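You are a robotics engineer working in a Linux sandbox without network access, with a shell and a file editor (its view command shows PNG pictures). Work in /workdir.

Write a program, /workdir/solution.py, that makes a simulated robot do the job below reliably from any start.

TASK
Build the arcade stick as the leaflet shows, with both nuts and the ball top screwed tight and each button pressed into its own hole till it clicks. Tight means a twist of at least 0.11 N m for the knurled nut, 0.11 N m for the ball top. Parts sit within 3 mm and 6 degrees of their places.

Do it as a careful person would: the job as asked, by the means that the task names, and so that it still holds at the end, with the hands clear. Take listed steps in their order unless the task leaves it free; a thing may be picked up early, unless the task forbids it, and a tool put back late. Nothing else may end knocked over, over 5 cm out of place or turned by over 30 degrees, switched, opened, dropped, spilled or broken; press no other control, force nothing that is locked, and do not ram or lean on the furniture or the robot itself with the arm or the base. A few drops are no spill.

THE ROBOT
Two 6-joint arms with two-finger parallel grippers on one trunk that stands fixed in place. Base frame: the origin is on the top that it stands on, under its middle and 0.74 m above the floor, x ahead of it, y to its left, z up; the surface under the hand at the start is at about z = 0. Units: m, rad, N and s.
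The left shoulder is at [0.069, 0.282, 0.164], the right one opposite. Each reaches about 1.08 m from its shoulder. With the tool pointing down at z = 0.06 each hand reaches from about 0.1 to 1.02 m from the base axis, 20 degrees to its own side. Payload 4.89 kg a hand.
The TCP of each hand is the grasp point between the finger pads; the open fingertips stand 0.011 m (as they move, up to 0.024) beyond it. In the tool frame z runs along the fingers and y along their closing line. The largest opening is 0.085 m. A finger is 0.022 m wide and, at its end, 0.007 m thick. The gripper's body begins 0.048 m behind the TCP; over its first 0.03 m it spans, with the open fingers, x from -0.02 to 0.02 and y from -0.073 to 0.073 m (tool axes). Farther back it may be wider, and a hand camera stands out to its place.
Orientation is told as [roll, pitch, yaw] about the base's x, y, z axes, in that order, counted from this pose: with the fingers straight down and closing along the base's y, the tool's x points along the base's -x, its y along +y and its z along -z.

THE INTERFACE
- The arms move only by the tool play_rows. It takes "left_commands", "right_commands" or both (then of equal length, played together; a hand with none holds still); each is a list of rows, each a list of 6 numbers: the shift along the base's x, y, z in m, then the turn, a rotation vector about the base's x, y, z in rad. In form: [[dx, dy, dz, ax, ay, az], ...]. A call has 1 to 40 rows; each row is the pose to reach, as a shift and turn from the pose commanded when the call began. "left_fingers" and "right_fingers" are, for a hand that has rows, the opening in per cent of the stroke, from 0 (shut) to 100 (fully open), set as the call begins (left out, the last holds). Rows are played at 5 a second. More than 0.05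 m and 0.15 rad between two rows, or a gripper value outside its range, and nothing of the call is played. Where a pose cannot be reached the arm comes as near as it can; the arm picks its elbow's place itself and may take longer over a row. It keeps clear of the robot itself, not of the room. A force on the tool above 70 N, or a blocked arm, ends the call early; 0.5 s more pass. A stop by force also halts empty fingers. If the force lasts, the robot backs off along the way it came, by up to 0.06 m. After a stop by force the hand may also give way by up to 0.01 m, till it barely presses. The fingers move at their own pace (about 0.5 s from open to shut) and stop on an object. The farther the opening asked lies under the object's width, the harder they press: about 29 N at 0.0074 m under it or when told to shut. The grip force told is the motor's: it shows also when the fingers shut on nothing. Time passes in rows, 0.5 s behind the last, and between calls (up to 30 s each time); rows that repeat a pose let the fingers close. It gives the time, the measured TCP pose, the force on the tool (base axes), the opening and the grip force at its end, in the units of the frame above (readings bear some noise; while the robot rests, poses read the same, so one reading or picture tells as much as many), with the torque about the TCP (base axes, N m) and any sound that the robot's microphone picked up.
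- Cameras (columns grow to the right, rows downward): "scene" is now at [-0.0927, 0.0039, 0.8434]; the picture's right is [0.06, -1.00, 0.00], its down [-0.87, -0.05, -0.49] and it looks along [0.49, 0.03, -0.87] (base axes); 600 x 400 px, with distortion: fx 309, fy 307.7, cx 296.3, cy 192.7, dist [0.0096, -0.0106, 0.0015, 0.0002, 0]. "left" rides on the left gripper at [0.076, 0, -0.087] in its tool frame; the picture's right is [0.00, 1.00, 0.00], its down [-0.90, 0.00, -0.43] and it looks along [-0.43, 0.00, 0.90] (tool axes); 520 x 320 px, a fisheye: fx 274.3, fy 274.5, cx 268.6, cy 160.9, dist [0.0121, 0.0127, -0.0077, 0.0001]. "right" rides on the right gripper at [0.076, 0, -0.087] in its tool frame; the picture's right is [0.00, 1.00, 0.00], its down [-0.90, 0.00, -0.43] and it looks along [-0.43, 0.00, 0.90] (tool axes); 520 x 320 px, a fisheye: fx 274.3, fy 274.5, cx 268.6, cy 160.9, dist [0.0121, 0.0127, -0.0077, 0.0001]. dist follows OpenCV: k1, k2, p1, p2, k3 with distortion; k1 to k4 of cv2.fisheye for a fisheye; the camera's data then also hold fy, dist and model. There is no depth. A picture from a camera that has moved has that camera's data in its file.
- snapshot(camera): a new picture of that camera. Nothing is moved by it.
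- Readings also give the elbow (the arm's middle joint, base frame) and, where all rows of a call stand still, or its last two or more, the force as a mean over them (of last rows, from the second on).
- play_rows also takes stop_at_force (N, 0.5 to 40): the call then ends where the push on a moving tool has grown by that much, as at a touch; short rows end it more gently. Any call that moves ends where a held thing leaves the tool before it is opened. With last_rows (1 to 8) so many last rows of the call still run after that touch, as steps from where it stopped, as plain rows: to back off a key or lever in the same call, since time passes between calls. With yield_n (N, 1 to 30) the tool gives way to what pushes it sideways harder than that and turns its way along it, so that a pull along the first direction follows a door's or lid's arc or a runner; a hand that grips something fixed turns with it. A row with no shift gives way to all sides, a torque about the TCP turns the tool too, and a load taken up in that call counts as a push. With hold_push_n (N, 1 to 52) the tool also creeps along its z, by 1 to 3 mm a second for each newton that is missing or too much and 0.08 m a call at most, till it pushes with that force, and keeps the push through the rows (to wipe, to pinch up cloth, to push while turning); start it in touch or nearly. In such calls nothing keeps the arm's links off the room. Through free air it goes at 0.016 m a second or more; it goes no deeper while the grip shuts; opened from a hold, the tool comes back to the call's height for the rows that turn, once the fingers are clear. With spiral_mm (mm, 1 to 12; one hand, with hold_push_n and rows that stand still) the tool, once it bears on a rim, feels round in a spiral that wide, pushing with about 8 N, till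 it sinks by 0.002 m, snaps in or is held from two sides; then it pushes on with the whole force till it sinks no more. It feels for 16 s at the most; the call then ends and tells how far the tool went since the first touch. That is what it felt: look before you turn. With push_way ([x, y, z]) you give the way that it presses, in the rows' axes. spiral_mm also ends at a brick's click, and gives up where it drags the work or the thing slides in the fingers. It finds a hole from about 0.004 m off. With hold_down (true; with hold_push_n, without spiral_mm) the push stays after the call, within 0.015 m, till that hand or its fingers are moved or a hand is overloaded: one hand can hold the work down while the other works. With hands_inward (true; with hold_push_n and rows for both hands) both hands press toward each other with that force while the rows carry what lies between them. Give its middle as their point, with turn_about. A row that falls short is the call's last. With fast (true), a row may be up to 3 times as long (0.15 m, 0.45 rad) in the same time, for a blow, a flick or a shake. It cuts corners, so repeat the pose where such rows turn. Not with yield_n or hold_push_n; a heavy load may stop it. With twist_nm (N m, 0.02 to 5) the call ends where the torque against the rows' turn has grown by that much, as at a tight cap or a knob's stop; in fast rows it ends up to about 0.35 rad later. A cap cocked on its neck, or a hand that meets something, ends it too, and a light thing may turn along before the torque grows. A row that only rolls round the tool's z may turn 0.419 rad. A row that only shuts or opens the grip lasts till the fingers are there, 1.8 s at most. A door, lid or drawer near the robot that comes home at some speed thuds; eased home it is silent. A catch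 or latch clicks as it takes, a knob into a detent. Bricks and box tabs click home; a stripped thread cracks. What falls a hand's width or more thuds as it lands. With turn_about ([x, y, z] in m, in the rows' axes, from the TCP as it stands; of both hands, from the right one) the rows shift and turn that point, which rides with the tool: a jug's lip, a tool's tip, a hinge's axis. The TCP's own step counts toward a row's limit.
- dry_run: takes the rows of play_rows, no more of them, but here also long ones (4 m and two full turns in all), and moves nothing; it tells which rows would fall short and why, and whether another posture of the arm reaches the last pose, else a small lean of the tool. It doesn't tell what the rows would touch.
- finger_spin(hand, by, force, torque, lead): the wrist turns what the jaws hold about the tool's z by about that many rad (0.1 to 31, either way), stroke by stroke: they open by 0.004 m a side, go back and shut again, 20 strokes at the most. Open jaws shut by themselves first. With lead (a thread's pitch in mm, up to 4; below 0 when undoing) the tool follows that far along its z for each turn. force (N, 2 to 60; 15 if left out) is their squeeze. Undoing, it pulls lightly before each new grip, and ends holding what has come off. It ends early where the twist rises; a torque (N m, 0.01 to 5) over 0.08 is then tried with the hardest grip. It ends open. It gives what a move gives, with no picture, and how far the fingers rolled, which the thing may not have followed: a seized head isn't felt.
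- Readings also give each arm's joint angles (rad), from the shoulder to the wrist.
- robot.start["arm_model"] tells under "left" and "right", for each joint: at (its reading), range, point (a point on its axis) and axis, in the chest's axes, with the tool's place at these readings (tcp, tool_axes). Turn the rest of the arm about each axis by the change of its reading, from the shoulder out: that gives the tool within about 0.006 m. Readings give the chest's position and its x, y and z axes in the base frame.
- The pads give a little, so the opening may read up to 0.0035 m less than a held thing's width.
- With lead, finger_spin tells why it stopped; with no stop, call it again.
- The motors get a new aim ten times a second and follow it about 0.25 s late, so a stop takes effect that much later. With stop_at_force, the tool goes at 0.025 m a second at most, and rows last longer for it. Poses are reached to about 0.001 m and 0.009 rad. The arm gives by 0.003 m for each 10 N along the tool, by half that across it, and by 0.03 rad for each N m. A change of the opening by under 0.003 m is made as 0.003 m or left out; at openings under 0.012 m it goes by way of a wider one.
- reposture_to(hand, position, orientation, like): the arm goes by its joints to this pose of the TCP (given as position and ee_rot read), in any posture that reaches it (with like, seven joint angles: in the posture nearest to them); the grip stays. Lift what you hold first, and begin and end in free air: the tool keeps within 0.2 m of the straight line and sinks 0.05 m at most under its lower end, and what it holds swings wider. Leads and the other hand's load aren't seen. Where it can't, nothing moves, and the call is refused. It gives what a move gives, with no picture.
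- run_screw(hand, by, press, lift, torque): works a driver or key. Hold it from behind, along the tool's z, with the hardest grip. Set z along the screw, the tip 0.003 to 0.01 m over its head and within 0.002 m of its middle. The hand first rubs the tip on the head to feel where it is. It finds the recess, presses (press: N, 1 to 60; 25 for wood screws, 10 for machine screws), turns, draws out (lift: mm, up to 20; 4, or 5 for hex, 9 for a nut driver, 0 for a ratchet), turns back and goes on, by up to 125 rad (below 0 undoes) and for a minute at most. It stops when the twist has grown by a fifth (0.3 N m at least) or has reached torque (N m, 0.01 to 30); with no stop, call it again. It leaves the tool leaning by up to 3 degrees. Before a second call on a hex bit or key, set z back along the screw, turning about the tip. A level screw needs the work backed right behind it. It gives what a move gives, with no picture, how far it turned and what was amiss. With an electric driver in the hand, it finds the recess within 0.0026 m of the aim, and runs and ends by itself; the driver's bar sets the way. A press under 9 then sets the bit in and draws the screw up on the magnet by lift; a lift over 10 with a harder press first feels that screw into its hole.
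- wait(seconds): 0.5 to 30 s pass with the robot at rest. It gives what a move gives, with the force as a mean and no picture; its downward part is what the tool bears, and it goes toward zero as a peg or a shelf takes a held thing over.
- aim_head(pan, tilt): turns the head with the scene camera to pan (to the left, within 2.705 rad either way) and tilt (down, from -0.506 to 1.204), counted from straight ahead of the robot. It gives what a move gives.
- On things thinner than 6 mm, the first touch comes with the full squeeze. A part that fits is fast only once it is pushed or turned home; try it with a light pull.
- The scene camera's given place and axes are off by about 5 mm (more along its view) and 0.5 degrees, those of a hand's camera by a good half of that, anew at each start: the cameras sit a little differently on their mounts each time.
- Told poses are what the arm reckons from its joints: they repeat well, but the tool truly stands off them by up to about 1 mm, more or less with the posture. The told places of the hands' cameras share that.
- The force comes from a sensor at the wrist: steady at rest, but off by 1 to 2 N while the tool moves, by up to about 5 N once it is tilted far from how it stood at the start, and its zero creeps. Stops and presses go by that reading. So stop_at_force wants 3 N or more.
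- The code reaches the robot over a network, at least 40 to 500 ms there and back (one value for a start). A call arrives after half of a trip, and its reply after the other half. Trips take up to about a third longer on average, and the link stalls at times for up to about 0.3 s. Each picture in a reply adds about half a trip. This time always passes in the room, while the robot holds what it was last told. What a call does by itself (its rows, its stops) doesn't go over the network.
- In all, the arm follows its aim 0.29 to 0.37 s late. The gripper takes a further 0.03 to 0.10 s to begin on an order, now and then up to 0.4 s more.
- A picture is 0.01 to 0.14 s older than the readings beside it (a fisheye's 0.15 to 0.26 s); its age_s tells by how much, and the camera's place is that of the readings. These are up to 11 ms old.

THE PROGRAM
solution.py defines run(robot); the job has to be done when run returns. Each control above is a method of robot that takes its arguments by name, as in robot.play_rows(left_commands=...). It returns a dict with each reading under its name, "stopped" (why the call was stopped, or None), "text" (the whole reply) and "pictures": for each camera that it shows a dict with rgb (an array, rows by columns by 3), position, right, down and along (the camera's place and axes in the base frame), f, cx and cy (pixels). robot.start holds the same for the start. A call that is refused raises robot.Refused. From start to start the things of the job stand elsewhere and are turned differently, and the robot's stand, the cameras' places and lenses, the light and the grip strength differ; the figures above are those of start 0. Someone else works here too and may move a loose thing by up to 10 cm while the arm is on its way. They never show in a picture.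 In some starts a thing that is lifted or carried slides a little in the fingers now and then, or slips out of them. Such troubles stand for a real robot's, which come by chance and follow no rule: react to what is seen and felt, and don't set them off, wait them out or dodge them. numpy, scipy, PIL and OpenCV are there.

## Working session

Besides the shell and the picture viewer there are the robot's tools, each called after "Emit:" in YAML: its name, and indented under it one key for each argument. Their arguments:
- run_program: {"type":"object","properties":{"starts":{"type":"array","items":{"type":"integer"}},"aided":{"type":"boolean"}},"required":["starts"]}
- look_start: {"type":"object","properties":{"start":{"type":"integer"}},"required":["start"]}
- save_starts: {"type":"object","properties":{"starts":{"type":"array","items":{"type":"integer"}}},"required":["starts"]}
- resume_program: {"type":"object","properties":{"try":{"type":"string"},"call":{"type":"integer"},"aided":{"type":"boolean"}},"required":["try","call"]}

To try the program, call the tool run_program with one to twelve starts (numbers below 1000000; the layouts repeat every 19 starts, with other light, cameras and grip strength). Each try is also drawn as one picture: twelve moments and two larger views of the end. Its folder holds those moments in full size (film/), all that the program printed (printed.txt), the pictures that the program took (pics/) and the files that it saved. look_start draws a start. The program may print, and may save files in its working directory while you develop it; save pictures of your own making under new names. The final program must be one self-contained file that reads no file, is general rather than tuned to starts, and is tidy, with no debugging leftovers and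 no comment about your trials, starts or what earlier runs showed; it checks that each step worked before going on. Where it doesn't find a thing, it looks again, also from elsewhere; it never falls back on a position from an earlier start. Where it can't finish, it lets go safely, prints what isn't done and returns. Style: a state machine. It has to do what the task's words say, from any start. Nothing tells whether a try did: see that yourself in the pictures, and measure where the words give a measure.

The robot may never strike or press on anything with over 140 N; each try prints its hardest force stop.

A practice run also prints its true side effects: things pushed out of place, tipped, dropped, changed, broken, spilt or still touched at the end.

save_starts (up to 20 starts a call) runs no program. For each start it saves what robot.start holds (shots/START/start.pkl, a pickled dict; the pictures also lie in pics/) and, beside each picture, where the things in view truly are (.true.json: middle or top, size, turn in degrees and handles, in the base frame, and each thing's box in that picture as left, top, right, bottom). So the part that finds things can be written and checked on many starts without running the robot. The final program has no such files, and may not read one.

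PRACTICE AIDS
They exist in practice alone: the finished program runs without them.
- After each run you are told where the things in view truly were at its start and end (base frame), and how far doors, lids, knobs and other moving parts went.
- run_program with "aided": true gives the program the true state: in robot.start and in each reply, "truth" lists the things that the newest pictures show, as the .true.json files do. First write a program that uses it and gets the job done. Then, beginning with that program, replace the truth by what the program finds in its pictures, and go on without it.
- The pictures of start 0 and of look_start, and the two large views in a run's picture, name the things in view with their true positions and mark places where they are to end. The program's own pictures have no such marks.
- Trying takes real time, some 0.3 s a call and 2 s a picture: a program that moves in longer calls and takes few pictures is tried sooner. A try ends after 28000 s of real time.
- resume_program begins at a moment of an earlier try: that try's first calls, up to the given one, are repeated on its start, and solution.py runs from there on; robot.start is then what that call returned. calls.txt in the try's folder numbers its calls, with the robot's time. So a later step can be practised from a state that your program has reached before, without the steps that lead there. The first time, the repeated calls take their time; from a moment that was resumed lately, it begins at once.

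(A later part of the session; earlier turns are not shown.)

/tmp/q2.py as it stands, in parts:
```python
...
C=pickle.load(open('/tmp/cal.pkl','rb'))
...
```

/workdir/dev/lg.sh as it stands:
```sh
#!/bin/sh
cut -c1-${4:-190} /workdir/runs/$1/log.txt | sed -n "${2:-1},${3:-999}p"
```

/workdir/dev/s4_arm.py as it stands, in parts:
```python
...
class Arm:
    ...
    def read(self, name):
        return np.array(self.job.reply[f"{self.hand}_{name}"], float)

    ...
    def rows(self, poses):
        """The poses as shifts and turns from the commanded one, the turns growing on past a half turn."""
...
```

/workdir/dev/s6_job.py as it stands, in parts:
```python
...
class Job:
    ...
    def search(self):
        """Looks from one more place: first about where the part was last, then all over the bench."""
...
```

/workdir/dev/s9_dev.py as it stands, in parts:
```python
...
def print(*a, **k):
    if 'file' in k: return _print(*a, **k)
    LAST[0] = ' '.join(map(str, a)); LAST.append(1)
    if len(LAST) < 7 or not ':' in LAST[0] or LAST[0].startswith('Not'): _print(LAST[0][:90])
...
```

Emit:
run_program:
  starts: [20023,20101,15200,15201,15202,15203,15205,15207,15209,15211,15214,15218]

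```text
start 20023: the program ran to its end; ended at 1323 s after 607 calls; force stops 0; side effects: none; picture: runs/039_start20023/film.png
truly, at the start (base frame, m): arcade stick case middle [0.391, -0.032, 0.034], turned -97.0 degrees; lever unit middle [0.343, 0.17, 0.041], turned -81.0 degrees; shaft cover middle [0.265, 0.198, 0.02], turned 166.0 degrees; dust washer middle [0.379, 0.249, 0.018], turned -91.0 degrees; knurled nut middle [0.248, 0.145, 0.012], turned 179.0 degrees; knurled nut middle [0.284, 0.345, 0.007], turned 73.0 degrees; ball top middle [0.448, 0.232, 0.021], turned -136.0 degrees; small start button middle [0.474, -0.267, 0.019], turned -180.0 degrees; green arcade button middle [0.464, -0.365, 0.019], turned -153.0 degrees; yellow arcade button middle [0.385, -0.227, 0.019], turned 71.0 degrees; red arcade button middle [0.269, -0.329, 0.019], turned -104.0 degrees; white arcade button middle [0.287, -0.389, 0.019], turned 173.0 degrees; blue arcade button middle [0.277, -0.242, 0.019], turned 157.0 degrees; orange arcade button middle [0.353, -0.369, 0.019], turned -116.0 degrees; arcade stick leaflet middle [0.625, -0.05, 0.133], turned -90.0 degrees; grey job tray middle [0.366, -0.051, 0.011], turned -91.0 degrees
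truly, at the end (base frame, m): arcade stick case middle [0.389, -0.031, 0.034], turned -96.0 degrees; lever unit middle [0.387, 0.032, 0.059], turned -96.0 degrees; shaft cover middle [0.387, 0.032, 0.071], turned 173.0 degrees; dust washer middle [0.386, 0.032, 0.057], turned -96.0 degrees; knurled nut middle [0.348, 0.036, 0.062], turned 160.0 degrees; knurled nut middle [0.427, 0.028, 0.062], turned 41.0 degrees; ball top middle [0.387, 0.032, 0.104], turned -175.0 degrees; small start button middle [0.447, -0.033, 0.047], turned -150.0 degrees; green arcade button middle [0.395, -0.053, 0.047], turned -113.0 degrees; yellow arcade button middle [0.403, -0.091, 0.047], turned 91.0 degrees; red arcade button middle [0.395, -0.128, 0.047], turned -63.0 degrees; white arcade button middle [0.356, -0.049, 0.047], turned -127.0 degrees; blue arcade button middle [0.364, -0.088, 0.047], turned 177.0 degrees; orange arcade button middle [0.356, -0.124, 0.047], turned -66.0 degrees; microfibre cloth middle [0.453, 0.422, 0.019], its own corners [[0.443, 0.489, 0.001], [0.343, 0.423, 0.01], [0.379, 0.401, 0.049], [0.596, 0.422, 0.001]], 28% lying open; grey job tray middle [0.366, -0.051, 0.011], turned -91.0 degrees
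The arcade stick is built.

start 20101: the program ran to its end; ended at 1587 s after 686 calls; force stops 0; side effects: none; picture: runs/039_start20101/film.png
truly, at the start (base frame, m): arcade stick case middle [0.32, -0.1, 0.034], turned -90.0 degrees; lever unit middle [0.335, 0.101, 0.041], turned -31.0 degrees; shaft cover middle [0.206, 0.249, 0.02], turned -90.0 degrees; dust washer middle [0.33, 0.2, 0.018], turned -90.0 degrees; knurled nut middle [0.201, 0.101, 0.012], turned 69.0 degrees; knurled nut middle [0.191, 0.162, 0.012], turned -20.0 degrees; ball top middle [0.43, 0.226, 0.021], turned 8.0 degrees; small start button middle [0.436, -0.227, 0.019], turned -151.0 degrees; green arcade button middle [0.397, -0.429, 0.019], turned 143.0 degrees; yellow arcade button middle [0.32, -0.285, 0.019], turned -90.0 degrees; red arcade button middle [0.202, -0.338, 0.019], turned -46.0 degrees; white arcade button middle [0.15, -0.51, 0.014], turned 150.0 degrees; blue arcade button middle [0.245, -0.285, 0.019], turned -90.0 degrees; orange arcade button middle [0.343, -0.43, 0.019], turned 85.0 degrees; arcade stick leaflet middle [0.575, -0.1, 0.133], turned -90.0 degrees; microfibre cloth middle [0.403, 0.372, 0.019], its own corners [[0.393, 0.439, 0.001], [0.293, 0.373, 0.01], [0.329, 0.351, 0.049], [0.546, 0.372, 0.001]], 28% lying open
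truly, at the end (base frame, m): arcade stick case middle [0.319, -0.097, 0.034], turned -89.0 degrees; lever unit middle [0.31, -0.035, 0.059], turned -89.0 degrees; shaft cover middle [0.31, -0.035, 0.071], turned -85.0 degrees; dust washer middle [0.309, -0.035, 0.057], turned -80.0 degrees; knurled nut middle [0.35, -0.035, 0.062], turned 70.0 degrees; knurled nut middle [0.27, -0.036, 0.062], turned -16.0 degrees; ball top middle [0.31, -0.035, 0.104], turned -17.0 degrees; small start button middle [0.377, -0.093, 0.047], turned -131.0 degrees; green arcade button middle [0.327, -0.119, 0.047], turned -158.0 degrees; yellow arcade button middle [0.339, -0.156, 0.047], turned -60.0 degrees; red arcade button middle [0.336, -0.193, 0.047], turned -66.0 degrees; white arcade button middle [0.288, -0.12, 0.047], turned -164.0 degrees; blue arcade button middle [0.3, -0.157, 0.047], turned -55.0 degrees; orange arcade button middle [0.297, -0.194, 0.047], turned 130.0 degrees; microfibre cloth middle [0.403, 0.372, 0.019], its own corners [[0.393, 0.439, 0.001], [0.293, 0.373, 0.01], [0.329, 0.351, 0.049], [0.546, 0.372, 0.001]], 28% lying open; arcade stick leaflet middle [0.575, -0.1, 0.133], turned -90.0 degrees
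The arcade stick is built.

start 15200: the program ran to its end; ended at 1598 s after 653 calls; force stops 0; side effects: none; picture: runs/039_start15200/film.png
truly, at the start (base frame, m): arcade stick case middle [0.363, 0.0, 0.034], turned -91.0 degrees; lever unit middle [0.43, 0.214, 0.041], turned 72.0 degrees; shaft cover middle [0.285, 0.328, 0.02], turned -167.0 degrees; dust washer middle [0.376, 0.3, 0.018], turned -91.0 degrees; knurled nut middle [0.25, 0.185, 0.012], turned -116.0 degrees; knurled nut middle [0.25, 0.257, 0.012], turned -145.0 degrees; ball top middle [0.435, 0.313, 0.021], turned -19.0 degrees; small start button middle [0.489, 0.035, 0.019], turned -68.0 degrees; green arcade button middle [0.464, -0.312, 0.019], turned 59.0 degrees; yellow arcade button middle [0.36, -0.185, 0.019], turned -91.0 degrees; red arcade button middle [0.249, -0.235, 0.019], turned 115.0 degrees; white arcade button middle [0.241, -0.301, 0.019], turned 163.0 degrees; blue arcade button middle [0.285, -0.184, 0.019], turned -91.0 degrees; orange arcade button middle [0.39, -0.31, 0.019], turned 143.0 degrees; arcade stick leaflet middle [0.625, 0.0, 0.133], turned -90.0 degrees; microfibre cloth middle [0.453, 0.472, 0.019], its own corners [[0.443, 0.539, 0.001], [0.343, 0.473, 0.01], [0.379, 0.451, 0.049], [0.596, 0.472, 0.001]], 28% lying open
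truly, at the end (base frame, m): arcade stick case middle [0.36, 0.003, 0.034], turned -90.0 degrees; lever unit middle [0.352, 0.065, 0.059], turned 90.0 degrees; shaft cover middle [0.352, 0.065, 0.071], turned 171.0 degrees; dust washer middle [0.352, 0.066, 0.057], turned -99.0 degrees; knurled nut middle [0.312, 0.065, 0.062], turned -100.0 degrees; knurled nut middle [0.392, 0.066, 0.062], turned -149.0 degrees; ball top middle [0.352, 0.065, 0.104], turned -12.0 degrees; small start button middle [0.418, 0.008, 0.047], turned -70.0 degrees; green arcade button middle [0.369, -0.019, 0.047], turned 114.0 degrees; yellow arcade button middle [0.381, -0.055, 0.047], turned -71.0 degrees; red arcade button middle [0.377, -0.093, 0.047], turned 136.0 degrees; white arcade button middle [0.33, -0.019, 0.047], turned -137.0 degrees; blue arcade button middle [0.342, -0.056, 0.047], turned -82.0 degrees; orange arcade button middle [0.338, -0.093, 0.047], turned 172.0 degrees; microfibre cloth middle [0.453, 0.472, 0.019], its own corners [[0.443, 0.539, 0.001], [0.343, 0.473, 0.01], [0.379, 0.451, 0.049], [0.596, 0.472, 0.001]], 28% lying open; grey job tray middle [0.363, 0.0, 0.011], turned -91.0 degrees
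carry: the ball top has slid in the fingers
The arcade stick is built.

start 15201: the program ran to its end; ended at 1394 s after 606 calls; force stops 0; side effects: none; picture: runs/039_start15201/film.png
truly, at the start (base frame, m): arcade stick case middle [0.37, 0.05, 0.034], turned -90.0 degrees; lever unit middle [0.42, 0.25, 0.041], turned -90.0 degrees; shaft cover middle [0.222, 0.437, 0.015], turned 95.0 degrees; dust washer middle [0.38, 0.35, 0.018], turned -90.0 degrees; knurled nut middle [0.271, 0.26, 0.012], turned 93.0 degrees; knurled nut middle [0.244, 0.353, 0.012], turned -91.0 degrees; ball top middle [0.487, 0.369, 0.021], turned -14.0 degrees; small start button middle [0.493, -0.05, 0.019], turned 59.0 degrees; green arcade button middle [0.42, -0.291, 0.019], turned -146.0 degrees; yellow arcade button middle [0.37, -0.135, 0.019], turned -90.0 degrees; red arcade button middle [0.295, -0.199, 0.019], turned -90.0 degrees; white arcade button middle [0.122, -0.255, 0.014], turned -104.0 degrees; blue arcade button middle [0.26, -0.134, 0.019], turned 89.0 degrees; orange arcade button middle [0.48, -0.254, 0.019], turned -170.0 degrees; arcade stick leaflet middle [0.625, 0.05, 0.133], turned -90.0 degrees; microfibre cloth middle [0.453, 0.522, 0.019], its own corners [[0.443, 0.589, 0.001], [0.343, 0.523, 0.01], [0.379, 0.501, 0.049], [0.596, 0.522, 0.001]], 28% lying open
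truly, at the end (base frame, m): arcade stick case middle [0.367, 0.052, 0.034], turned -89.0 degrees; lever unit middle [0.358, 0.113, 0.059], turned -89.0 degrees; shaft cover middle [0.357, 0.113, 0.071], turned 106.0 degrees; dust washer middle [0.357, 0.113, 0.057], turned -99.0 degrees; knurled nut middle [0.318, 0.113, 0.062], turned -101.0 degrees; knurled nut middle [0.398, 0.115, 0.062], turned -122.0 degrees; ball top middle [0.358, 0.113, 0.104], turned -31.0 degrees; small start button middle [0.425, 0.057, 0.047], turned 68.0 degrees; green arcade button middle [0.376, 0.03, 0.047], turned -98.0 degrees; yellow arcade button middle [0.388, -0.007, 0.047], turned -81.0 degrees; red arcade button middle [0.385, -0.044, 0.047], turned -82.0 degrees; white arcade button middle [0.337, 0.029, 0.047], turned -74.0 degrees; blue arcade button middle [0.349, -0.007, 0.047], turned 104.0 degrees; orange arcade button middle [0.346, -0.045, 0.047], turned -145.0 degrees; microfibre cloth middle [0.453, 0.522, 0.019], its own corners [[0.443, 0.589, 0.001], [0.343, 0.523, 0.01], [0.379, 0.501, 0.049], [0.596, 0.522, 0.001]], 28% lying open; grey job tray middle [0.37, 0.05, 0.011], turned -90.0 degrees
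pick: the right arm stopped short (stopped in row 4 (right hand): the held thing left the 
The arcade stick is built.

start 15202: the program ran to its end; ended at 1409 s after 584 calls; force stops 0; side effects: none; picture: runs/039_start15202/film.png
truly, at the start (base frame, m): arcade stick case middle [0.32, 0.0, 0.034], turned -90.0 degrees; lever unit middle [0.367, 0.175, 0.041], turned 92.0 degrees; shaft cover middle [0.187, 0.243, 0.02], turned 69.0 degrees; dust washer middle [0.33, 0.3, 0.018], turned -90.0 degrees; knurled nut middle [0.218, 0.192, 0.012], turned 23.0 degrees; knurled nut middle [0.27, 0.262, 0.012], turned -99.0 degrees; ball top middle [0.445, 0.298, 0.021], turned 146.0 degrees; small start button middle [0.387, -0.19, 0.019], turned -100.0 degrees; green arcade button middle [0.372, -0.303, 0.019], turned -35.0 degrees; yellow arcade button middle [0.32, -0.185, 0.019], turned -90.0 degrees; red arcade button middle [0.189, -0.256, 0.019], turned -124.0 degrees; white arcade button middle [0.245, -0.389, 0.014], turned 8.0 degrees; blue arcade button middle [0.224, -0.188, 0.019], turned 57.0 degrees; orange arcade button middle [0.444, -0.325, 0.019], turned 63.0 degrees; arcade stick leaflet middle [0.575, 0.0, 0.133], turned -90.0 degrees; grey job tray middle [0.32, 0.0, 0.011], turned -90.0 degrees
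truly, at the end (base frame, m): arcade stick case middle [0.318, 0.002, 0.034], turned -89.0 degrees; lever unit middle [0.308, 0.064, 0.059], turned 91.0 degrees; shaft cover middle [0.308, 0.064, 0.071], turned 141.0 degrees; dust washer middle [0.308, 0.063, 0.057], turned -99.0 degrees; knurled nut middle [0.268, 0.063, 0.062], turned -164.0 degrees; knurled nut middle [0.348, 0.065, 0.062], turned -109.0 degrees; ball top middle [0.308, 0.064, 0.104], turned 151.0 degrees; small start button middle [0.376, 0.007, 0.047], turned -80.0 degrees; green arcade button middle [0.326, -0.02, 0.047], turned 5.0 degrees; yellow arcade button middle [0.339, -0.057, 0.047], turned -80.0 degrees; red arcade button middle [0.336, -0.094, 0.047], turned -79.0 degrees; white arcade button middle [0.287, -0.021, 0.047], turned 49.0 degrees; blue arcade button middle [0.3, -0.058, 0.047], turned 67.0 degrees; orange arcade button middle [0.297, -0.095, 0.047], turned 102.0 degrees; microfibre cloth middle [0.403, 0.472, 0.019], its own corners [[0.393, 0.539, 0.001], [0.293, 0.473, 0.01], [0.329, 0.451, 0.049], [0.546, 0.472, 0.001]], 28% lying open; grey job tray middle [0.32, 0.0, 0.011], turned -90.0 degrees
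pick: the fingers closed to 0.0 mm on the red button
The arcade stick is built.

start 15203: the program ran to its end; ended at 1765 s after 907 calls; force stops 0; side effects: none; picture: runs/039_start15203/film.png
truly, at the start (base frame, m): arcade stick case middle [0.359, 0.02, 0.034], turned -180.0 degrees; lever unit middle [0.42, 0.15, 0.041], turned -90.0 degrees; shaft cover middle [0.234, 0.275, 0.02], turned 35.0 degrees; dust washer middle [0.381, 0.248, 0.018], turned -87.0 degrees; knurled nut middle [0.3, 0.135, 0.012], turned -90.0 degrees; knurled nut middle [0.283, 0.298, 0.012], turned 132.0 degrees; ball top middle [0.315, 0.241, 0.022], turned -99.0 degrees; small start button middle [0.351, -0.16, 0.019], turned 0.0 degrees; green arcade button middle [0.486, -0.34, 0.019], turned -25.0 degrees; yellow arcade button middle [0.431, -0.103, 0.019], turned -87.0 degrees; red arcade button middle [0.165, -0.299, 0.014], turned 75.0 degrees; white arcade button middle [0.206, -0.451, 0.014], turned -164.0 degrees; blue arcade button middle [0.295, -0.235, 0.019], turned -90.0 degrees; orange arcade button middle [0.407, -0.323, 0.019], turned 148.0 degrees; arcade stick leaflet middle [0.625, -0.05, 0.133], turned -90.0 degrees; grey job tray middle [0.37, -0.05, 0.011], turned -90.0 degrees
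truly, at the end (base frame, m): arcade stick case middle [0.359, 0.021, 0.034], turned -179.0 degrees; lever unit middle [0.42, 0.03, 0.059], turned -179.0 degrees; shaft cover middle [0.42, 0.03, 0.071], turned -48.0 degrees; dust washer middle [0.42, 0.029, 0.057], turned -167.0 degrees; knurled nut middle [0.42, 0.07, 0.062], turned -101.0 degrees; knurled nut middle [0.421, -0.01, 0.062], turned 120.0 degrees; ball top middle [0.42, 0.03, 0.104], turned -34.0 degrees; small start button middle [0.364, -0.037, 0.047], turned 9.0 degrees; green arcade button middle [0.337, 0.013, 0.047], turned 23.0 degrees; yellow arcade button middle [0.3, 0.0, 0.047], turned -95.0 degrees; red arcade button middle [0.263, 0.004, 0.047], turned 74.0 degrees; white arcade button middle [0.336, 0.052, 0.047], turned -93.0 degrees; blue arcade button middle [0.299, 0.039, 0.047], turned -55.0 degrees; orange arcade button middle [0.262, 0.043, 0.047], turned -156.0 degrees; microfibre cloth middle [0.453, 0.422, 0.019], its own corners [[0.443, 0.489, 0.001], [0.343, 0.423, 0.01], [0.379, 0.401, 0.049], [0.596, 0.422, 0.001]], 28% lying open; grey job tray middle [0.37, -0.05, 0.011], turned -90.0 degrees
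pick: something is in the left hand's way
The arcade stick is built.

start 15205: the program ran to its end; ended at 1549 s after 761 calls; force stops 0; side effects: none; picture: runs/039_start15205/film.png
truly, at the start (base frame, m): arcade stick case middle [0.37, -0.05, 0.034], turned -90.0 degrees; lever unit middle [0.42, 0.15, 0.041], turned -90.0 degrees; shaft cover middle [0.273, 0.291, 0.02], turned -169.0 degrees; dust washer middle [0.38, 0.25, 0.018], turned -90.0 degrees; knurled nut middle [0.237, 0.165, 0.012], turned -48.0 degrees; knurled nut middle [0.252, 0.253, 0.012], turned -93.0 degrees; ball top middle [0.568, 0.3, 0.017], turned 46.0 degrees; small start button middle [0.418, -0.237, 0.019], turned -172.0 degrees; green arcade button middle [0.491, -0.315, 0.019], turned 51.0 degrees; yellow arcade button middle [0.37, -0.235, 0.019], turned -90.0 degrees; red arcade button middle [0.285, -0.312, 0.019], turned 87.0 degrees; white arcade button middle [0.302, -0.459, 0.014], turned 39.0 degrees; blue arcade button middle [0.157, -0.245, 0.014], turned -114.0 degrees; orange arcade button middle [0.412, -0.386, 0.019], turned -32.0 degrees; arcade stick leaflet middle [0.625, -0.05, 0.133], turned -90.0 degrees; microfibre cloth middle [0.453, 0.422, 0.019], its own corners [[0.443, 0.489, 0.001], [0.343, 0.423, 0.01], [0.379, 0.401, 0.049], [0.596, 0.422, 0.001]], 28% lying open
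truly, at the end (base frame, m): arcade stick case middle [0.368, -0.049, 0.034], turned -89.0 degrees; lever unit middle [0.359, 0.013, 0.059], turned -89.0 degrees; shaft cover middle [0.359, 0.013, 0.071], turned -169.0 degrees; dust washer middle [0.359, 0.013, 0.057], turned -89.0 degrees; knurled nut middle [0.319, 0.013, 0.062], turned -46.0 degrees; knurled nut middle [0.399, 0.014, 0.062], turned -65.0 degrees; ball top middle [0.359, 0.013, 0.104], turned 125.0 degrees; small start button middle [0.426, -0.044, 0.047], turned -142.0 degrees; green arcade button middle [0.377, -0.07, 0.047], turned 84.0 degrees; yellow arcade button middle [0.389, -0.107, 0.047], turned -70.0 degrees; red arcade button middle [0.386, -0.144, 0.047], turned 117.0 degrees; white arcade button middle [0.338, -0.071, 0.047], turned 113.0 degrees; blue arcade button middle [0.35, -0.108, 0.047], turned -103.0 degrees; orange arcade button middle [0.347, -0.145, 0.047], turned 18.0 degrees; microfibre cloth middle [0.453, 0.422, 0.019], its own corners [[0.443, 0.489, 0.001], [0.343, 0.423, 0.01], [0.379, 0.401, 0.049], [0.596, 0.422, 0.001]], 28% lying open; grey job tray middle [0.37, -0.05, 0.011], turned -90.0 degrees
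insert: the lever unit stopped at -25.9 mm
pick: the left arm stopped short (stopped in row 4 (left hand): the held thing left the to
pick: the left arm stopped short (stopped in row 4 (left hand): the held thing left the to
The arcade stick is built.

start 15207: the program ran to its end; ended at 1357 s after 549 calls; force stops 0; side effects: none; picture: runs/039_start15207/film.png
truly, at the start (base frame, m): arcade stick case middle [0.37, 0.0, 0.034], turned -90.0 degrees; lever unit middle [0.469, 0.218, 0.041], turned 176.0 degrees; shaft cover middle [0.262, 0.296, 0.02], turned 123.0 degrees; dust washer middle [0.38, 0.3, 0.018], turned -90.0 degrees; knurled nut middle [0.164, 0.196, 0.007], turned -105.0 degrees; knurled nut middle [0.309, 0.224, 0.012], turned -76.0 degrees; ball top middle [0.478, 0.341, 0.021], turned 23.0 degrees; small start button middle [0.485, -0.19, 0.019], turned -114.0 degrees; green arcade button middle [0.343, -0.34, 0.019], turned -84.0 degrees; yellow arcade button middle [0.498, -0.099, 0.019], turned 0.0 degrees; red arcade button middle [0.269, -0.247, 0.019], turned -169.0 degrees; white arcade button middle [0.204, -0.385, 0.014], turned 67.0 degrees; blue arcade button middle [0.295, -0.185, 0.019], turned -90.0 degrees; orange arcade button middle [0.415, -0.282, 0.019], turned -39.0 degrees; arcade stick leaflet middle [0.625, 0.0, 0.133], turned -90.0 degrees; microfibre cloth middle [0.453, 0.472, 0.019], its own corners [[0.443, 0.539, 0.001], [0.343, 0.473, 0.01], [0.379, 0.451, 0.049], [0.596, 0.472, 0.001]], 28% lying open
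truly, at the end (base frame, m): arcade stick case middle [0.368, 0.002, 0.034], turned -89.0 degrees; lever unit middle [0.359, 0.064, 0.059], turned 91.0 degrees; shaft cover middle [0.358, 0.064, 0.071], turned 114.0 degrees; dust washer middle [0.359, 0.064, 0.057], turned -97.0 degrees; knurled nut middle [0.399, 0.064, 0.062], turned -37.0 degrees; knurled nut middle [0.319, 0.063, 0.062], turned -77.0 degrees; ball top middle [0.359, 0.064, 0.104], turned -13.0 degrees; small start button middle [0.426, 0.007, 0.047], turned -94.0 degrees; green arcade button middle [0.376, -0.02, 0.047], turned -40.0 degrees; yellow arcade button middle [0.389, -0.057, 0.047], turned 37.0 degrees; red arcade button middle [0.386, -0.094, 0.047], turned -150.0 degrees; white arcade button middle [0.337, -0.021, 0.047], turned 98.0 degrees; blue arcade button middle [0.35, -0.058, 0.047], turned -80.0 degrees; orange arcade button middle [0.347, -0.095, 0.047], turned -7.0 degrees; microfibre cloth middle [0.453, 0.472, 0.019], its own corners [[0.443, 0.539, 0.001], [0.343, 0.473, 0.01], [0.379, 0.451, 0.049], [0.596, 0.472, 0.001]], 28% lying open; grey job tray middle [0.37, 0.0, 0.011], turned -90.0 degrees
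The arcade stick is built.

start 15209: the program ran to its end; ended at 1390 s after 603 calls; force stops 0; side effects: none; picture: runs/039_start15209/film.png
truly, at the start (base frame, m): arcade stick case middle [0.37, -0.1, 0.034], turned -90.0 degrees; lever unit middle [0.455, 0.121, 0.041], turned 5.0 degrees; shaft cover middle [0.292, 0.292, 0.015], turned 112.0 degrees; dust washer middle [0.38, 0.2, 0.018], turned -90.0 degrees; knurled nut middle [0.249, 0.086, 0.012], turned 39.0 degrees; knurled nut middle [0.165, 0.15, 0.007], turned -110.0 degrees; ball top middle [0.464, 0.24, 0.021], turned 105.0 degrees; small start button middle [0.488, -0.113, 0.019], turned -100.0 degrees; green arcade button middle [0.346, -0.422, 0.019], turned 85.0 degrees; yellow arcade button middle [0.37, -0.285, 0.019], turned -90.0 degrees; red arcade button middle [0.241, -0.324, 0.019], turned 87.0 degrees; white arcade button middle [0.24, -0.386, 0.019], turned 10.0 degrees; blue arcade button middle [0.295, -0.285, 0.019], turned -90.0 degrees; orange arcade button middle [0.456, -0.397, 0.019], turned -109.0 degrees; arcade stick leaflet middle [0.625, -0.1, 0.133], turned -90.0 degrees; microfibre cloth middle [0.453, 0.372, 0.019], its own corners [[0.443, 0.439, 0.001], [0.343, 0.373, 0.01], [0.379, 0.351, 0.049], [0.596, 0.372, 0.001]], 28% lying open
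truly, at the end (base frame, m): arcade stick case middle [0.369, -0.099, 0.034], turned -89.0 degrees; lever unit middle [0.36, -0.037, 0.059], turned 91.0 degrees; shaft cover middle [0.359, -0.037, 0.071], turned 111.0 degrees; dust washer middle [0.36, -0.037, 0.057], turned -81.0 degrees; knurled nut middle [0.32, -0.038, 0.062], turned 30.0 degrees; knurled nut middle [0.4, -0.037, 0.062], turned -85.0 degrees; ball top middle [0.36, -0.037, 0.104], turned 20.0 degrees; small start button middle [0.426, -0.095, 0.047], turned -90.0 degrees; green arcade button middle [0.377, -0.121, 0.047], turned 130.0 degrees; yellow arcade button middle [0.389, -0.158, 0.047], turned -75.0 degrees; red arcade button middle [0.386, -0.195, 0.047], turned 156.0 degrees; white arcade button middle [0.338, -0.122, 0.047], turned 38.0 degrees; blue arcade button middle [0.35, -0.159, 0.047], turned -75.0 degrees; orange arcade button middle [0.347, -0.196, 0.047], turned -74.0 degrees; microfibre cloth middle [0.453, 0.372, 0.019], its own corners [[0.443, 0.439, 0.001], [0.343, 0.373, 0.01], [0.379, 0.351, 0.049], [0.596, 0.372, 0.001]], 28% lying open; grey job tray middle [0.37, -0.1, 0.011], turned -90.0 degrees
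pick: the fingers closed to 0.0 mm on the red button
The arcade stick is built.

start 15211: the program ran to its end; ended at 1541 s after 722 calls; force stops 0; side effects: none; picture: runs/039_start15211/film.png
truly, at the start (base frame, m): arcade stick case middle [0.37, 0.0, 0.034], turned -90.0 degrees; lever unit middle [0.42, 0.2, 0.041], turned -90.0 degrees; shaft cover middle [0.306, 0.249, 0.02], turned -24.0 degrees; dust washer middle [0.38, 0.3, 0.018], turned -90.0 degrees; knurled nut middle [0.345, 0.226, 0.012], turned -64.0 degrees; knurled nut middle [0.195, 0.314, 0.008], turned -104.0 degrees; ball top middle [0.477, 0.342, 0.022], turned 150.0 degrees; small start button middle [0.494, -0.051, 0.019], turned -24.0 degrees; green arcade button middle [0.459, -0.294, 0.019], turned -25.0 degrees; yellow arcade button middle [0.382, -0.169, 0.019], turned 163.0 degrees; red arcade button middle [0.149, -0.232, 0.014], turned -120.0 degrees; white arcade button middle [0.336, -0.33, 0.019], turned 115.0 degrees; blue arcade button middle [0.295, -0.185, 0.019], turned -90.0 degrees; orange arcade button middle [0.37, -0.249, 0.019], turned -90.0 degrees; arcade stick leaflet middle [0.625, 0.0, 0.133], turned -90.0 degrees; microfibre cloth middle [0.453, 0.472, 0.019], its own corners [[0.443, 0.539, 0.001], [0.343, 0.473, 0.01], [0.379, 0.451, 0.049], [0.596, 0.472, 0.001]], 28% lying open
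truly, at the end (base frame, m): arcade stick case middle [0.367, 0.002, 0.034], turned -89.0 degrees; lever unit middle [0.358, 0.064, 0.059], turned -89.0 degrees; shaft cover middle [0.358, 0.063, 0.071], turned -13.0 degrees; dust washer middle [0.359, 0.064, 0.057], turned -99.0 degrees; knurled nut middle [0.318, 0.063, 0.062], turned 147.0 degrees; knurled nut middle [0.398, 0.065, 0.062], turned -53.0 degrees; ball top middle [0.358, 0.064, 0.104], turned 148.0 degrees; small start button middle [0.425, 0.007, 0.047], turned -6.0 degrees; green arcade button middle [0.376, -0.02, 0.047], turned 5.0 degrees; yellow arcade button middle [0.388, -0.057, 0.047], turned 144.0 degrees; red arcade button middle [0.385, -0.094, 0.047], turned -105.0 degrees; white arcade button middle [0.337, -0.021, 0.047], turned 170.0 degrees; blue arcade button middle [0.349, -0.057, 0.047], turned -80.0 degrees; orange arcade button middle [0.346, -0.095, 0.047], turned -60.0 degrees; microfibre cloth middle [0.453, 0.472, 0.019], its own corners [[0.443, 0.539, 0.001], [0.343, 0.473, 0.01], [0.379, 0.451, 0.049], [0.596, 0.472, 0.001]], 28% lying open; grey job tray middle [0.37, 0.0, 0.011], turned -90.0 degrees
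The arcade stick is built.

start 15214: the program ran to its end; ended at 1373 s after 625 calls; force stops 0; side effects: none; picture: runs/039_start15214/film.png
truly, at the start (base frame, m): arcade stick case middle [0.37, 0.0, 0.034], turned -90.0 degrees; lever unit middle [0.42, 0.2, 0.041], turned -90.0 degrees; shaft cover middle [0.237, 0.284, 0.02], turned 130.0 degrees; dust washer middle [0.38, 0.3, 0.018], turned -90.0 degrees; knurled nut middle [0.3, 0.185, 0.012], turned -90.0 degrees; knurled nut middle [0.226, 0.418, 0.007], turned -10.0 degrees; ball top middle [0.483, 0.359, 0.027], turned 127.0 degrees; small start button middle [0.482, -0.161, 0.019], turned 21.0 degrees; green arcade button middle [0.406, -0.305, 0.019], turned -153.0 degrees; yellow arcade button middle [0.375, -0.202, 0.019], turned -104.0 degrees; red arcade button middle [0.241, -0.245, 0.019], turned -69.0 degrees; white arcade button middle [0.244, -0.426, 0.014], turned 32.0 degrees; blue arcade button middle [0.268, -0.189, 0.019], turned 19.0 degrees; orange arcade button middle [0.494, -0.292, 0.019], turned -171.0 degrees; arcade stick leaflet middle [0.625, 0.0, 0.133], turned -90.0 degrees; microfibre cloth middle [0.453, 0.472, 0.019], its own corners [[0.443, 0.539, 0.001], [0.343, 0.473, 0.01], [0.379, 0.451, 0.049], [0.596, 0.472, 0.001]], 28% lying open
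truly, at the end (base frame, m): arcade stick case middle [0.368, 0.002, 0.034], turned -89.0 degrees; lever unit middle [0.359, 0.063, 0.059], turned -89.0 degrees; shaft cover middle [0.359, 0.063, 0.071], turned -141.0 degrees; dust washer middle [0.359, 0.062, 0.057], turned -96.0 degrees; knurled nut middle [0.399, 0.064, 0.062], turned -53.0 degrees; knurled nut middle [0.319, 0.063, 0.062], turned -20.0 degrees; ball top middle [0.359, 0.063, 0.104], turned -109.0 degrees; small start button middle [0.426, 0.007, 0.047], turned 41.0 degrees; green arcade button middle [0.376, -0.02, 0.047], turned -97.0 degrees; yellow arcade button middle [0.389, -0.057, 0.047], turned -83.0 degrees; red arcade button middle [0.385, -0.094, 0.047], turned -49.0 degrees; white arcade button middle [0.337, -0.021, 0.047], turned 72.0 degrees; blue arcade button middle [0.35, -0.058, 0.047], turned 23.0 degrees; orange arcade button middle [0.346, -0.095, 0.047], turned -142.0 degrees; microfibre cloth middle [0.453, 0.472, 0.019], its own corners [[0.443, 0.539, 0.001], [0.343, 0.473, 0.01], [0.379, 0.451, 0.049], [0.596, 0.472, 0.001]], 28% lying open; grey job tray middle [0.37, 0.0, 0.011], turned -90.0 degrees
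carry: the white button has slid in the fingers
The arcade stick is built.

start 15218: the program ran to its end; ended at 1721 s after 831 calls; force stops 0; side effects: none; picture: runs/039_start15218/film.png
truly, at the start (base frame, m): arcade stick case middle [0.32, -0.1, 0.034], turned -90.0 degrees; lever unit middle [0.335, 0.101, 0.041], turned -31.0 degrees; shaft cover middle [0.206, 0.249, 0.02], turned -90.0 degrees; dust washer middle [0.33, 0.2, 0.018], turned -90.0 degrees; knurled nut middle [0.201, 0.101, 0.012], turned 69.0 degrees; knurled nut middle [0.191, 0.162, 0.012], turned -20.0 degrees; ball top middle [0.43, 0.226, 0.021], turned 8.0 degrees; small start button middle [0.436, -0.227, 0.019], turned -151.0 degrees; green arcade button middle [0.397, -0.429, 0.019], turned 143.0 degrees; yellow arcade button middle [0.32, -0.285, 0.019], turned -90.0 degrees; red arcade button middle [0.202, -0.338, 0.019], turned -46.0 degrees; white arcade button middle [0.15, -0.51, 0.014], turned 150.0 degrees; blue arcade button middle [0.245, -0.285, 0.019], turned -90.0 degrees; orange arcade button middle [0.343, -0.43, 0.019], turned 85.0 degrees; arcade stick leaflet middle [0.575, -0.1, 0.133], turned -90.0 degrees; microfibre cloth middle [0.403, 0.372, 0.019], its own corners [[0.393, 0.439, 0.001], [0.293, 0.373, 0.01], [0.329, 0.351, 0.049], [0.546, 0.372, 0.001]], 28% lying open
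truly, at the end (base frame, m): arcade stick case middle [0.318, -0.098, 0.034], turned -89.0 degrees; lever unit middle [0.31, -0.037, 0.059], turned -89.0 degrees; shaft cover middle [0.31, -0.037, 0.071], turned -71.0 degrees; dust washer middle [0.311, -0.037, 0.057], turned -79.0 degrees; knurled nut middle [0.27, -0.037, 0.062], turned 109.0 degrees; knurled nut middle [0.35, -0.036, 0.062], turned -16.0 degrees; ball top middle [0.31, -0.037, 0.104], turned -54.0 degrees; small start button middle [0.376, -0.093, 0.047], turned -129.0 degrees; green arcade button middle [0.327, -0.12, 0.047], turned -171.0 degrees; yellow arcade button middle [0.339, -0.157, 0.047], turned -53.0 degrees; red arcade button middle [0.336, -0.194, 0.047], turned -26.0 degrees; white arcade button middle [0.288, -0.12, 0.047], turned -164.0 degrees; blue arcade button middle [0.3, -0.157, 0.047], turned -37.0 degrees; orange arcade button middle [0.297, -0.194, 0.047], turned 130.0 degrees; microfibre cloth middle [0.403, 0.372, 0.019], its own corners [[0.393, 0.439, 0.001], [0.293, 0.373, 0.01], [0.329, 0.351, 0.049], [0.546, 0.372, 0.001]], 28% lying open; arcade stick leaflet middle [0.575, -0.1, 0.133], turned -90.0 degrees
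pick: the left arm stopped short (stopped in row 4 (left hand): the held thing left the to
pick: something is in the left hand's way
pick: something is in the left hand's way
The arcade stick is built.
```

```bash
cd /workdir; mkdir -p dev/old/v039; cp dev/s[1-9]*.py dev/old/v039/; grep -l leant runs/039*/log.txt; for r in runs/039*; do echo $r $(grep -c refuted $r/log.txt) refuted, $(grep -c ' set_down' $r/log.txt) setdowns, $(grep -c TROUBLE $r/log.txt) troubles; done; dev/lg.sh 039_start15203 1 400 170 | grep -v '^    ' | grep -E 'TROUBLE|refuted|set_down|inspect|find'
```

```text
runs/039_start15200 3 refuted, 3 setdowns, 0 troubles
runs/039_start15201 0 refuted, 3 setdowns, 1 troubles
runs/039_start15202 1 refuted, 2 setdowns, 1 troubles
runs/039_start15203 14 refuted, 6 setdowns, 1 troubles
runs/039_start15205 0 refuted, 7 setdowns, 3 troubles
runs/039_start15207 0 refuted, 1 setdowns, 0 troubles
runs/039_start15209 2 refuted, 2 setdowns, 1 troubles
runs/039_start15211 0 refuted, 7 setdowns, 0 troubles
runs/039_start15214 0 refuted, 4 setdowns, 0 troubles
runs/039_start15218 7 refuted, 6 setdowns, 3 troubles
runs/039_start20023 0 refuted, 3 setdowns, 0 troubles
runs/039_start20101 3 refuted, 5 setdowns, 0 troubles
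72 t111 p21 c5 find lever unit [420.7 149.3  37.2] ax [  0   0 100] s0.87
101 t156 p26 c5 find knurled nut [283.8 297.5  11.4] ax [  0   0 100] s0.77
104 t168 p26 c1 pick TROUBLE  something is in the left hand's way
115 t183 p29 c6 find knurled nut [300.9 134.2  11.4] ax [  0   0 100] s0.58
147 t381 p34 c6 find knurled nut [284.  297.7  11.4] ax [  0   0 100] s0.85
160 t415 p35 c3 set_down at [442.3 195.7  11.1] tilt 17
170 t428 p38 c9 find knurled nut [442.5 195.5  11.4] ax [  0   0 100] s0.86
200 t628 p43 c5 find shaft cover [234.9 274.8  20.4] ax [  0   0 100] s0.75
213 t657 p44 c2 set_down at [443.6 195.9  20.1] tilt 17
223 t667 p47 c5 find shaft cover [443.3 195.6  20.4] ax [  0   0 100] s0.80
252 t715 p52 c5 find dust washer [382.3 248.   18. ] ax [  0   0 100] s0.89
286 t769 p57 c3 find ball top [316.4 240.5  21.4] ax [  0   0 100] s0.88
302 t799 p59 c0 inspect True ball top [ -0.4   0.  -13.5] ax [78 47 41] s0.88
312 t819 p60 c2 set_down at [331.7 210.1  27.8] tilt 42
322 t828 p63 c3 find ball top [349.4 216.1  20.9] ax [ 88  43 -21] s0.91
337 t859 p65 c0 inspect True ball top [  0.2   0.  -14.6] ax [61 -1 80] s0.91
345 t876 p66 c1 set_down at [425.3 178.2  21.8] tilt 37
355 t886 p69 c3 find ball top [424.1 178.2  20.9] ax [  0   0 100] s0.91
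371 t916 p71 c0 inspect True ball top [ -0.1   0.  -13. ] ax [ -3  -4 100] s0.91
398 t1101 p76 c4 find red button [ 164.1 -300.    13. ] ax [  0   0 100] s0.81
411 t1130 p77 c1 set_down at [ 438.8 -193.7   17.9] tilt 17
421 t1140 p80 c4 find red button [ 438.8 -193.9   18.2] ax [  0   0 100] s0.78
459 t1194 p85 c4 find yellow button [ 430.1 -104.1   18.2] ax [  0   0 100] s0.81
496 t1247 p90 c4 find green button [ 484.9 -341.    18.2] ax [  0   0 100] s0.76
532 t1299 p95 c3 find start button [ 350.  -160.8   18.2] ax [  0   0 100] s0.87
567 t1349 p100 c2 find orange button [ 405.9 -323.8   18.2] ax [  0   0 100] s0.81
606 t1405 p105 c2 find blue button [ 293.8 -235.9   18.2] ax [  0   0 100] s0.82
644 p110 refuted white button [207.8 195.7  15.4] ax [-99   1  16] s0.46
663 p116 refuted white button [206.4 183.   15.3] ax [-99  -7  16] s0.54
675 p119 refuted white button [ 231.9 -116.7   20.6] ax [99 -3 16] s0.60
699 p126 refuted white button [244.9 155.3  20.6] ax [-98  -8  16] s0.49
709 p129 refuted white button [510.6 216.2  20.5] ax [ 35 -92  16] s0.45
731 p136 refuted white button [500.2 286.3  20.6] ax [99  0 16] s0.61
744 p140 refuted white button [261.  292.9  20.6] ax [  3 -99  16] s0.46
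754 p143 refuted white button [478.3 293.5  20.6] ax [  2 -99  16] s0.52
764 p146 refuted white button [289.5 330.6  15.3] ax [-5 99 16] s0.52
786 p153 refuted white button [245.6 293.8  20.6] ax [  0 -99  16] s0.46
796 p156 refuted white button [361.9 330.4  15.4] ax [-1 99 16] s0.59
806 p159 refuted white button [262.6 330.5  15.3] ax [-5 99 16] s0.45
819 p163 refuted white button [196.4 177.4  15.4] ax [-2 99 16] s0.47
836 p167 refuted white button [498.4 110.   20.6] ax [99  5 16] s0.45
854 t1684 p172 c1 find white button [ 204.8 -451.3   13. ] ax [  0   0 100] s0.66
867 t1710 p173 c1 set_down at [ 365.8 -201.3   21.7] tilt 30
877 t1718 p176 c2 find white button [ 365.7 -201.7   18.2] ax [  0   0 100] s0.74
```

```bash
cd /workdir; dev/lg.sh 039_start15205 4 60 170; echo; dev/lg.sh 039_start15218 1 400 170 | grep -E -B2 -A1 'TROUBLE'
```

```text
60 t91 p18 c8 survey tray [370.5 -49.9   0. ] gre0.92 ora0.91 sta0.63 yel0.66 dus0.33 bal0.69 blu0.75 red0.92 whi0.74 whi0.45 bal0.72 dus0.86 red0.61 sta0.31 lev0.89 sha0
70 t102 p21 c4 find lever unit [420.2 150.4  37.2] ax [  0   0 100] s0.88
76 t114 p21 c0 pick w 8.7 tilt 0 held [ -0.1   0.  -27.4]
79 t116 p22 c0 carry w 8.7 dx -0.9 lever unit [ -1.   -0.  -27.4] ax [  0   0 100] s0.22
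    row 6 (left hand): touch z 113.7 w 8.7 F [-0.2  0.2 -1.2]
    the left: [0.0003, 0.0, -0.0264]; row 5 (left hand): sank/held z 86.5 w 8.7 F [ 0.5  0.1 -1.2]
86 t129 p22 c0 insert TROUBLE  the lever unit stopped at -25.9 mm
    row 9 (left hand): touch z 68.9 w 8.7 F [-0.3 -0.1 -1.7]
93 t143 p23 c2 set_down at [432.5 161.9  41.5] tilt 1
103 t152 p26 c4 find lever unit [432.6 161.7  37.2] ax [  0   0 100] s0.88
    row 4 (left hand): the held thing left the tool z 114.7 w 0.0 F [-0.4  0.1  0.2]
109 t164 p26 c0 pick TROUBLE  the left arm stopped short (stopped in row 4 (left hand): the held thing left the tool; the commanded pose is
123 t181 p30 c4 find lever unit [432.4 161.5  37.2] ax [  0   0 100] s0.88
129 t193 p30 c0 pick w 8.7 tilt 0 held [  0.3   0.  -27.9]
132 t195 p31 c0 carry w 8.7 dx -0.1 lever unit [  0.2   0.  -27.9] ax [  0   0 100] s0.52
    row 22 (left hand): touch z 83.1 w 8.7 F [-0.3 -0.4 -0.7]
137 t205 p31 c0 insert z 83.1
142 t210 p32 c0 verify judge lever unit [362.   12.1  55.5] ax [  0   0 100] s0.55 off [ 0.1 -0.   0. ] turned 0
152 t221 p35 c5 find knurled nut [237.5 165.3  11.4] ax [  0   0 100] s0.75
158 t235 p35 c1 pick w 16.0 tilt 17 held [  0.4  -0.  -23. ]
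    row 11 (left hand): touch z 33.5 w 16.0 F [-0.7  2.6  1.1]
165 t248 p36 c2 set_down at [324.2 193.8  11.3] tilt 17
175 t258 p39 c5 find knurled nut [324.  193.9  11.4] ax [  0   0 100] s0.77
181 t271 p39 c1 pick w 16.3 tilt 0 held [ -0.   -0.  -21.3]
184 t273 p40 c0 carry w 16.3 dx 0.9 knurled nut [  0.9   0.  -21.3] ax [  0   0 100] s0.56
    row 7 (left hand): touch z 87.7 w 16.0 F [-0.2 -0.6  0.7]
187 t278 p40 c0 insert z 87.7
    [] rolled 19.024 z 84.8 w 24.9 F [-0.5  0.2  0.2]
    ['stopped: the twist at the wrist rose to the torque asked for'] rolled 18.169 z 81.7 w 24.9 F [-0.5  0.2 -0.1]
193 t424 p41 c0 verify judge knurled nut [321.6  12.   62.7] ax [  0   0 100] s0.68 off [0.3 0.  1. ] turned 37
203 t437 p44 c7 find knurled nut [252.3 253.3  11.4] ax [  0   0 100] s0.80
    row 4 (left hand): the held thing left the tool z 82.8 w 0.0 F [-0.5 -0.5 -0.8]
209 t451 p44 c1 pick TROUBLE  the left arm stopped short (stopped in row 4 (left hand): the held thing left the tool; the commanded pose is
223 t469 p48 c6 find knurled nut [240.  249.3  12.7] ax [-94 -35   0] s0.73
229 t483 p48 c0 pick w 15.6 tilt 17 held [  2.5   0.  -21.3]
236 t499 p49 c3 set_down at [287.9 184.2  14.7] tilt 63
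246 t511 p52 c6 find knurled nut [281.2 182.4  12.7] ax [-95 -30   0] s0.70
252 t525 p52 c0 pick w 15.6 tilt 17 held [  2.7   0.  -22.6]
259 t541 p53 c2 set_down at [324.2 193.8  14.4] tilt 64
269 t553 p56 c5 find knurled nut [325.3 194.1  11.4] ax [  0   0 100] s0.80
275 t566 p56 c1 pick w 16.0 tilt 0 held [ -0.2   0.  -20.7]
278 t568 p57 c0 carry w 16.0 dx 0.6 knurled nut [  0.5  -0.  -20.7] ax [  0   0 100] s0.61
    row 7 (left hand): touch z 87.4 w 16.0 F [-0.1 -0.8  0.1]
283 t575 p57 c0 insert z 87.4
    [] rolled 19.024 z 84.8 w 24.9 F [-0.1  0.   0.6]
    [] rolled 18.85 z 82.0 w 24.9 F [-0.6 -0.4  0.2]
    ['stopped: the twist at the wrist rose to the torque asked for'] rolled 0.017 z 83.0 w 24.9 F [-0.6  0.1 -0.5]
291 t727 p58 c0 verify judge knurled nut [400.7  12.9  62.3] ax [  0   0 100] s0.77 off [-0.  -0.1  0.6] turned 38
301 t739 p61 c5 find shaft cover [273.5 291.3  20.4] ax [  0   0 100] s0.83
307 t752 p61 c1 pick w 12.7 tilt 0 held [ -0.5  -0.  -26.7]
310 t756 p62 c0 carry w 12.7 dx -0.1 shaft cover [ -0.6   0.  -26.7] ax [  0   0 100] s0.58
315 t766 p62 c0 insert z 97.3
320 t772 p63 c0 verify judge shaft cover [360.7  12.4  70.7] ax [  0   0 100] s0.71 off [-0.1 -0.1  0. ] turned 0
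330 t782 p66 c4 find dust washer [380.5 250.4  18. ] ax [  0   0 100] s0.92
336 t795 p66 c0 pick w 36.5 tilt 0 held [ -0.6  -0.  -18.2]
339 t798 p67 c0 carry w 36.5 dx 1.7 dust washer [  1.1  -0.  -18.2] ax [  0   0 100] s0.59
    row 26 (left hand): touch z 78.4 w 36.5 F [-0.2 -0.7  0.7]

70 t118 p21 c5 find lever unit [334.7 100.8  37.2] ax [  0   0 100] s0.77
    row 4 (left hand): the held thing left the tool z 115.1 w 0.0 F [-0.3  0.3 -0.4]
76 t132 p21 c0 pick TROUBLE  the left arm stopped short (stopped in row 4 (left hand): the held thing left the tool; the commanded pose is
90 t154 p25 c4 find lever unit [335.1 100.8  37.2] ax [  0   0 100] s0.79
--
119 t199 p30 c5 find knurled nut [191.1 162.   11.4] ax [  0   0 100] s0.75
    row 21 (left hand): touch z 37.2 w 26.4 F [0. 0. 1.]
122 t211 p30 c1 pick TROUBLE  something is in the left hand's way
133 t225 p33 c5 find knurled nut [201.1 101.   11.4] ax [  0   0 100] s0.60
--
187 t466 p42 c6 find knurled nut [190.9 162.1  11.4] ax [  0   0 100] s0.61
    row 29 (left hand): touch z 34.7 w 25.6 F [0.1 1.8 1. ]
190 t478 p42 c1 pick TROUBLE  something is in the left hand's way
201 t492 p45 c5 find knurled nut [190.9 161.9  11.4] ax [  0   0 100] s0.65
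```

```bash
cd /workdir; cat > /tmp/slips.py <<'E'
import glob,re,collections
n=0; C=collections.Counter(); rows=[]
for f in sorted(glob.glob('runs/0*/log.txt')):
    r=f.split('/')[1]
    if r[:3] not in ('012','013','017','023','029','030','037','038','039'): continue
    L=open(f).read().split('\n'); n+=1; kind=None
    for k,l in enumerate(L):
        m=re.search(r' find ([a-z ]+?) \[',l)
        if m: kind=m[1]
        if l.startswith('   ') and 'held thing left' in l:
            st=next((x.split()[4] for x in L[k+1:] if not x.startswith(' ') and len(x.split())>4),'')
            C[kind,st]+=1
            if kind=='lever unit': rows.append((r,st,l[:90]))
print(n); 
for k,v in sorted(C.items()): print(k,v)
for r in rows: print(r)
E
python3 /tmp/slips.py; grep -h -B1 "in the left hand's way\|in the right hand's way" runs/0[23][3-9]*/log.txt runs/030*/log.txt | grep -c touch; for f in $(grep -l "hand's way" runs/023*/log.txt runs/029*/log.txt runs/03[0789]*/log.txt); do echo $f; grep -B2 "hand's way" $f | grep -v "hand's way" | cut -c1-110 | grep -v '^--'; done
```

```text
104
('ball top', 'pick') 1
('knurled nut', 'TROUBLE') 2
('knurled nut', 'carry') 1
('knurled nut', 'insert') 1
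('knurled nut', 'pick') 6
('knurled nut', 'set_down') 2
('lever unit', 'carry') 1
('lever unit', 'pick') 4
('orange button', 'pick') 1
('shaft cover', 'carry') 1
('shaft cover', 'pick') 1
('white button', 'pick') 1
('white button', 'set_down') 1
('yellow button', 'carry') 1
('029_start5711', 'carry', '    row 7 (left hand): the held thing left the tool z 132.0 w 0.0 F [-0.7 -0.5 -0.1]')
('038_start20023', 'pick', '    row 4 (left hand): the held thing left the tool z 115.2 w 0.0 F [ 0.   0.6 -0.9]')
('038_start20068', 'pick', '    row 4 (left hand): the held thing left the tool z 114.4 w 0.0 F [ 0.3  0.1 -0.2]')
('039_start15205', 'pick', '    row 4 (left hand): the held thing left the tool z 114.7 w 0.0 F [-0.4  0.1  0.2]')
('039_start15218', 'pick', '    row 4 (left hand): the held thing left the tool z 115.1 w 0.0 F [-0.3  0.3 -0.4]')
40
runs/029_start5718/log.txt
103 t181 p27 c8 find knurled nut [190.5 161.   11.4] ax [  0   0 100] s0.61
    row 21 (left hand): touch z 36.8 w 26.0 F [-0.4 -0.3  0.6]
499 t1180 p119 c7 find shaft cover [ 169.5 -302.2    6.1] ax [ -1 100   0] s0.39
    row 21 (right hand): touch z 31.5 w 22.7 F [-0.3  1.1 -0.4]
533 t1240 p127 c8 find shaft cover [ 169.4 -302.2    6.1] ax [   1 -100    0] s0.38
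    row 21 (right hand): touch z 30.2 w 23.2 F [-0.5  1.5 -0.2]
564 t1298 p135 c8 find shaft cover [ 169.4 -302.1    6.1] ax [ -1 100   0] s0.40
    row 21 (right hand): touch z 28.7 w 22.5 F [-0.5  2.  -0.9]
runs/030_start7618/log.txt
99 t199 p26 c7 find knurled nut [190.6 161.5  11.4] ax [  0   0 100] s0.81
    row 21 (left hand): touch z 32.7 w 25.9 F [-1.  -1.   3.9]
169 t495 p38 c7 find knurled nut [190.4 161.4  11.4] ax [  0   0 100] s0.78
    row 21 (left hand): touch z 37.4 w 25.9 F [-0.4 -0.1  1.5]
runs/037_start20063/log.txt
103 t152 p27 c5 find knurled nut [191.2 162.   11.4] ax [  0   0 100] s0.71
    row 28 (left hand): touch z 34.9 w 25.9 F [1.1 1.  2.8]
151 t378 p35 c5 find knurled nut [191.3 162.   11.4] ax [  0   0 100] s0.73
    row 20 (left hand): touch z 32.4 w 25.9 F [1.7 1.4 2.7]
runs/038_start20101/log.txt
104 t174 p27 c5 find knurled nut [191.8 162.6  11.4] ax [  0   0 100] s0.59
    row 21 (left hand): touch z 36.1 w 25.9 F [ 0.1 -1.2 -0.4]
runs/039_start15203/log.txt
101 t156 p26 c5 find knurled nut [283.8 297.5  11.4] ax [  0   0 100] s0.77
    row 21 (left hand): touch z 34.0 w 26.4 F [-0.4  1.   1. ]
runs/039_start15218/log.txt
119 t199 p30 c5 find knurled nut [191.1 162.   11.4] ax [  0   0 100] s0.75
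    row 21 (left hand): touch z 37.2 w 26.4 F [0. 0. 1.]
187 t466 p42 c6 find knurled nut [190.9 162.1  11.4] ax [  0   0 100] s0.61
    row 29 (left hand): touch z 34.7 w 25.6 F [0.1 1.8 1. ]
```

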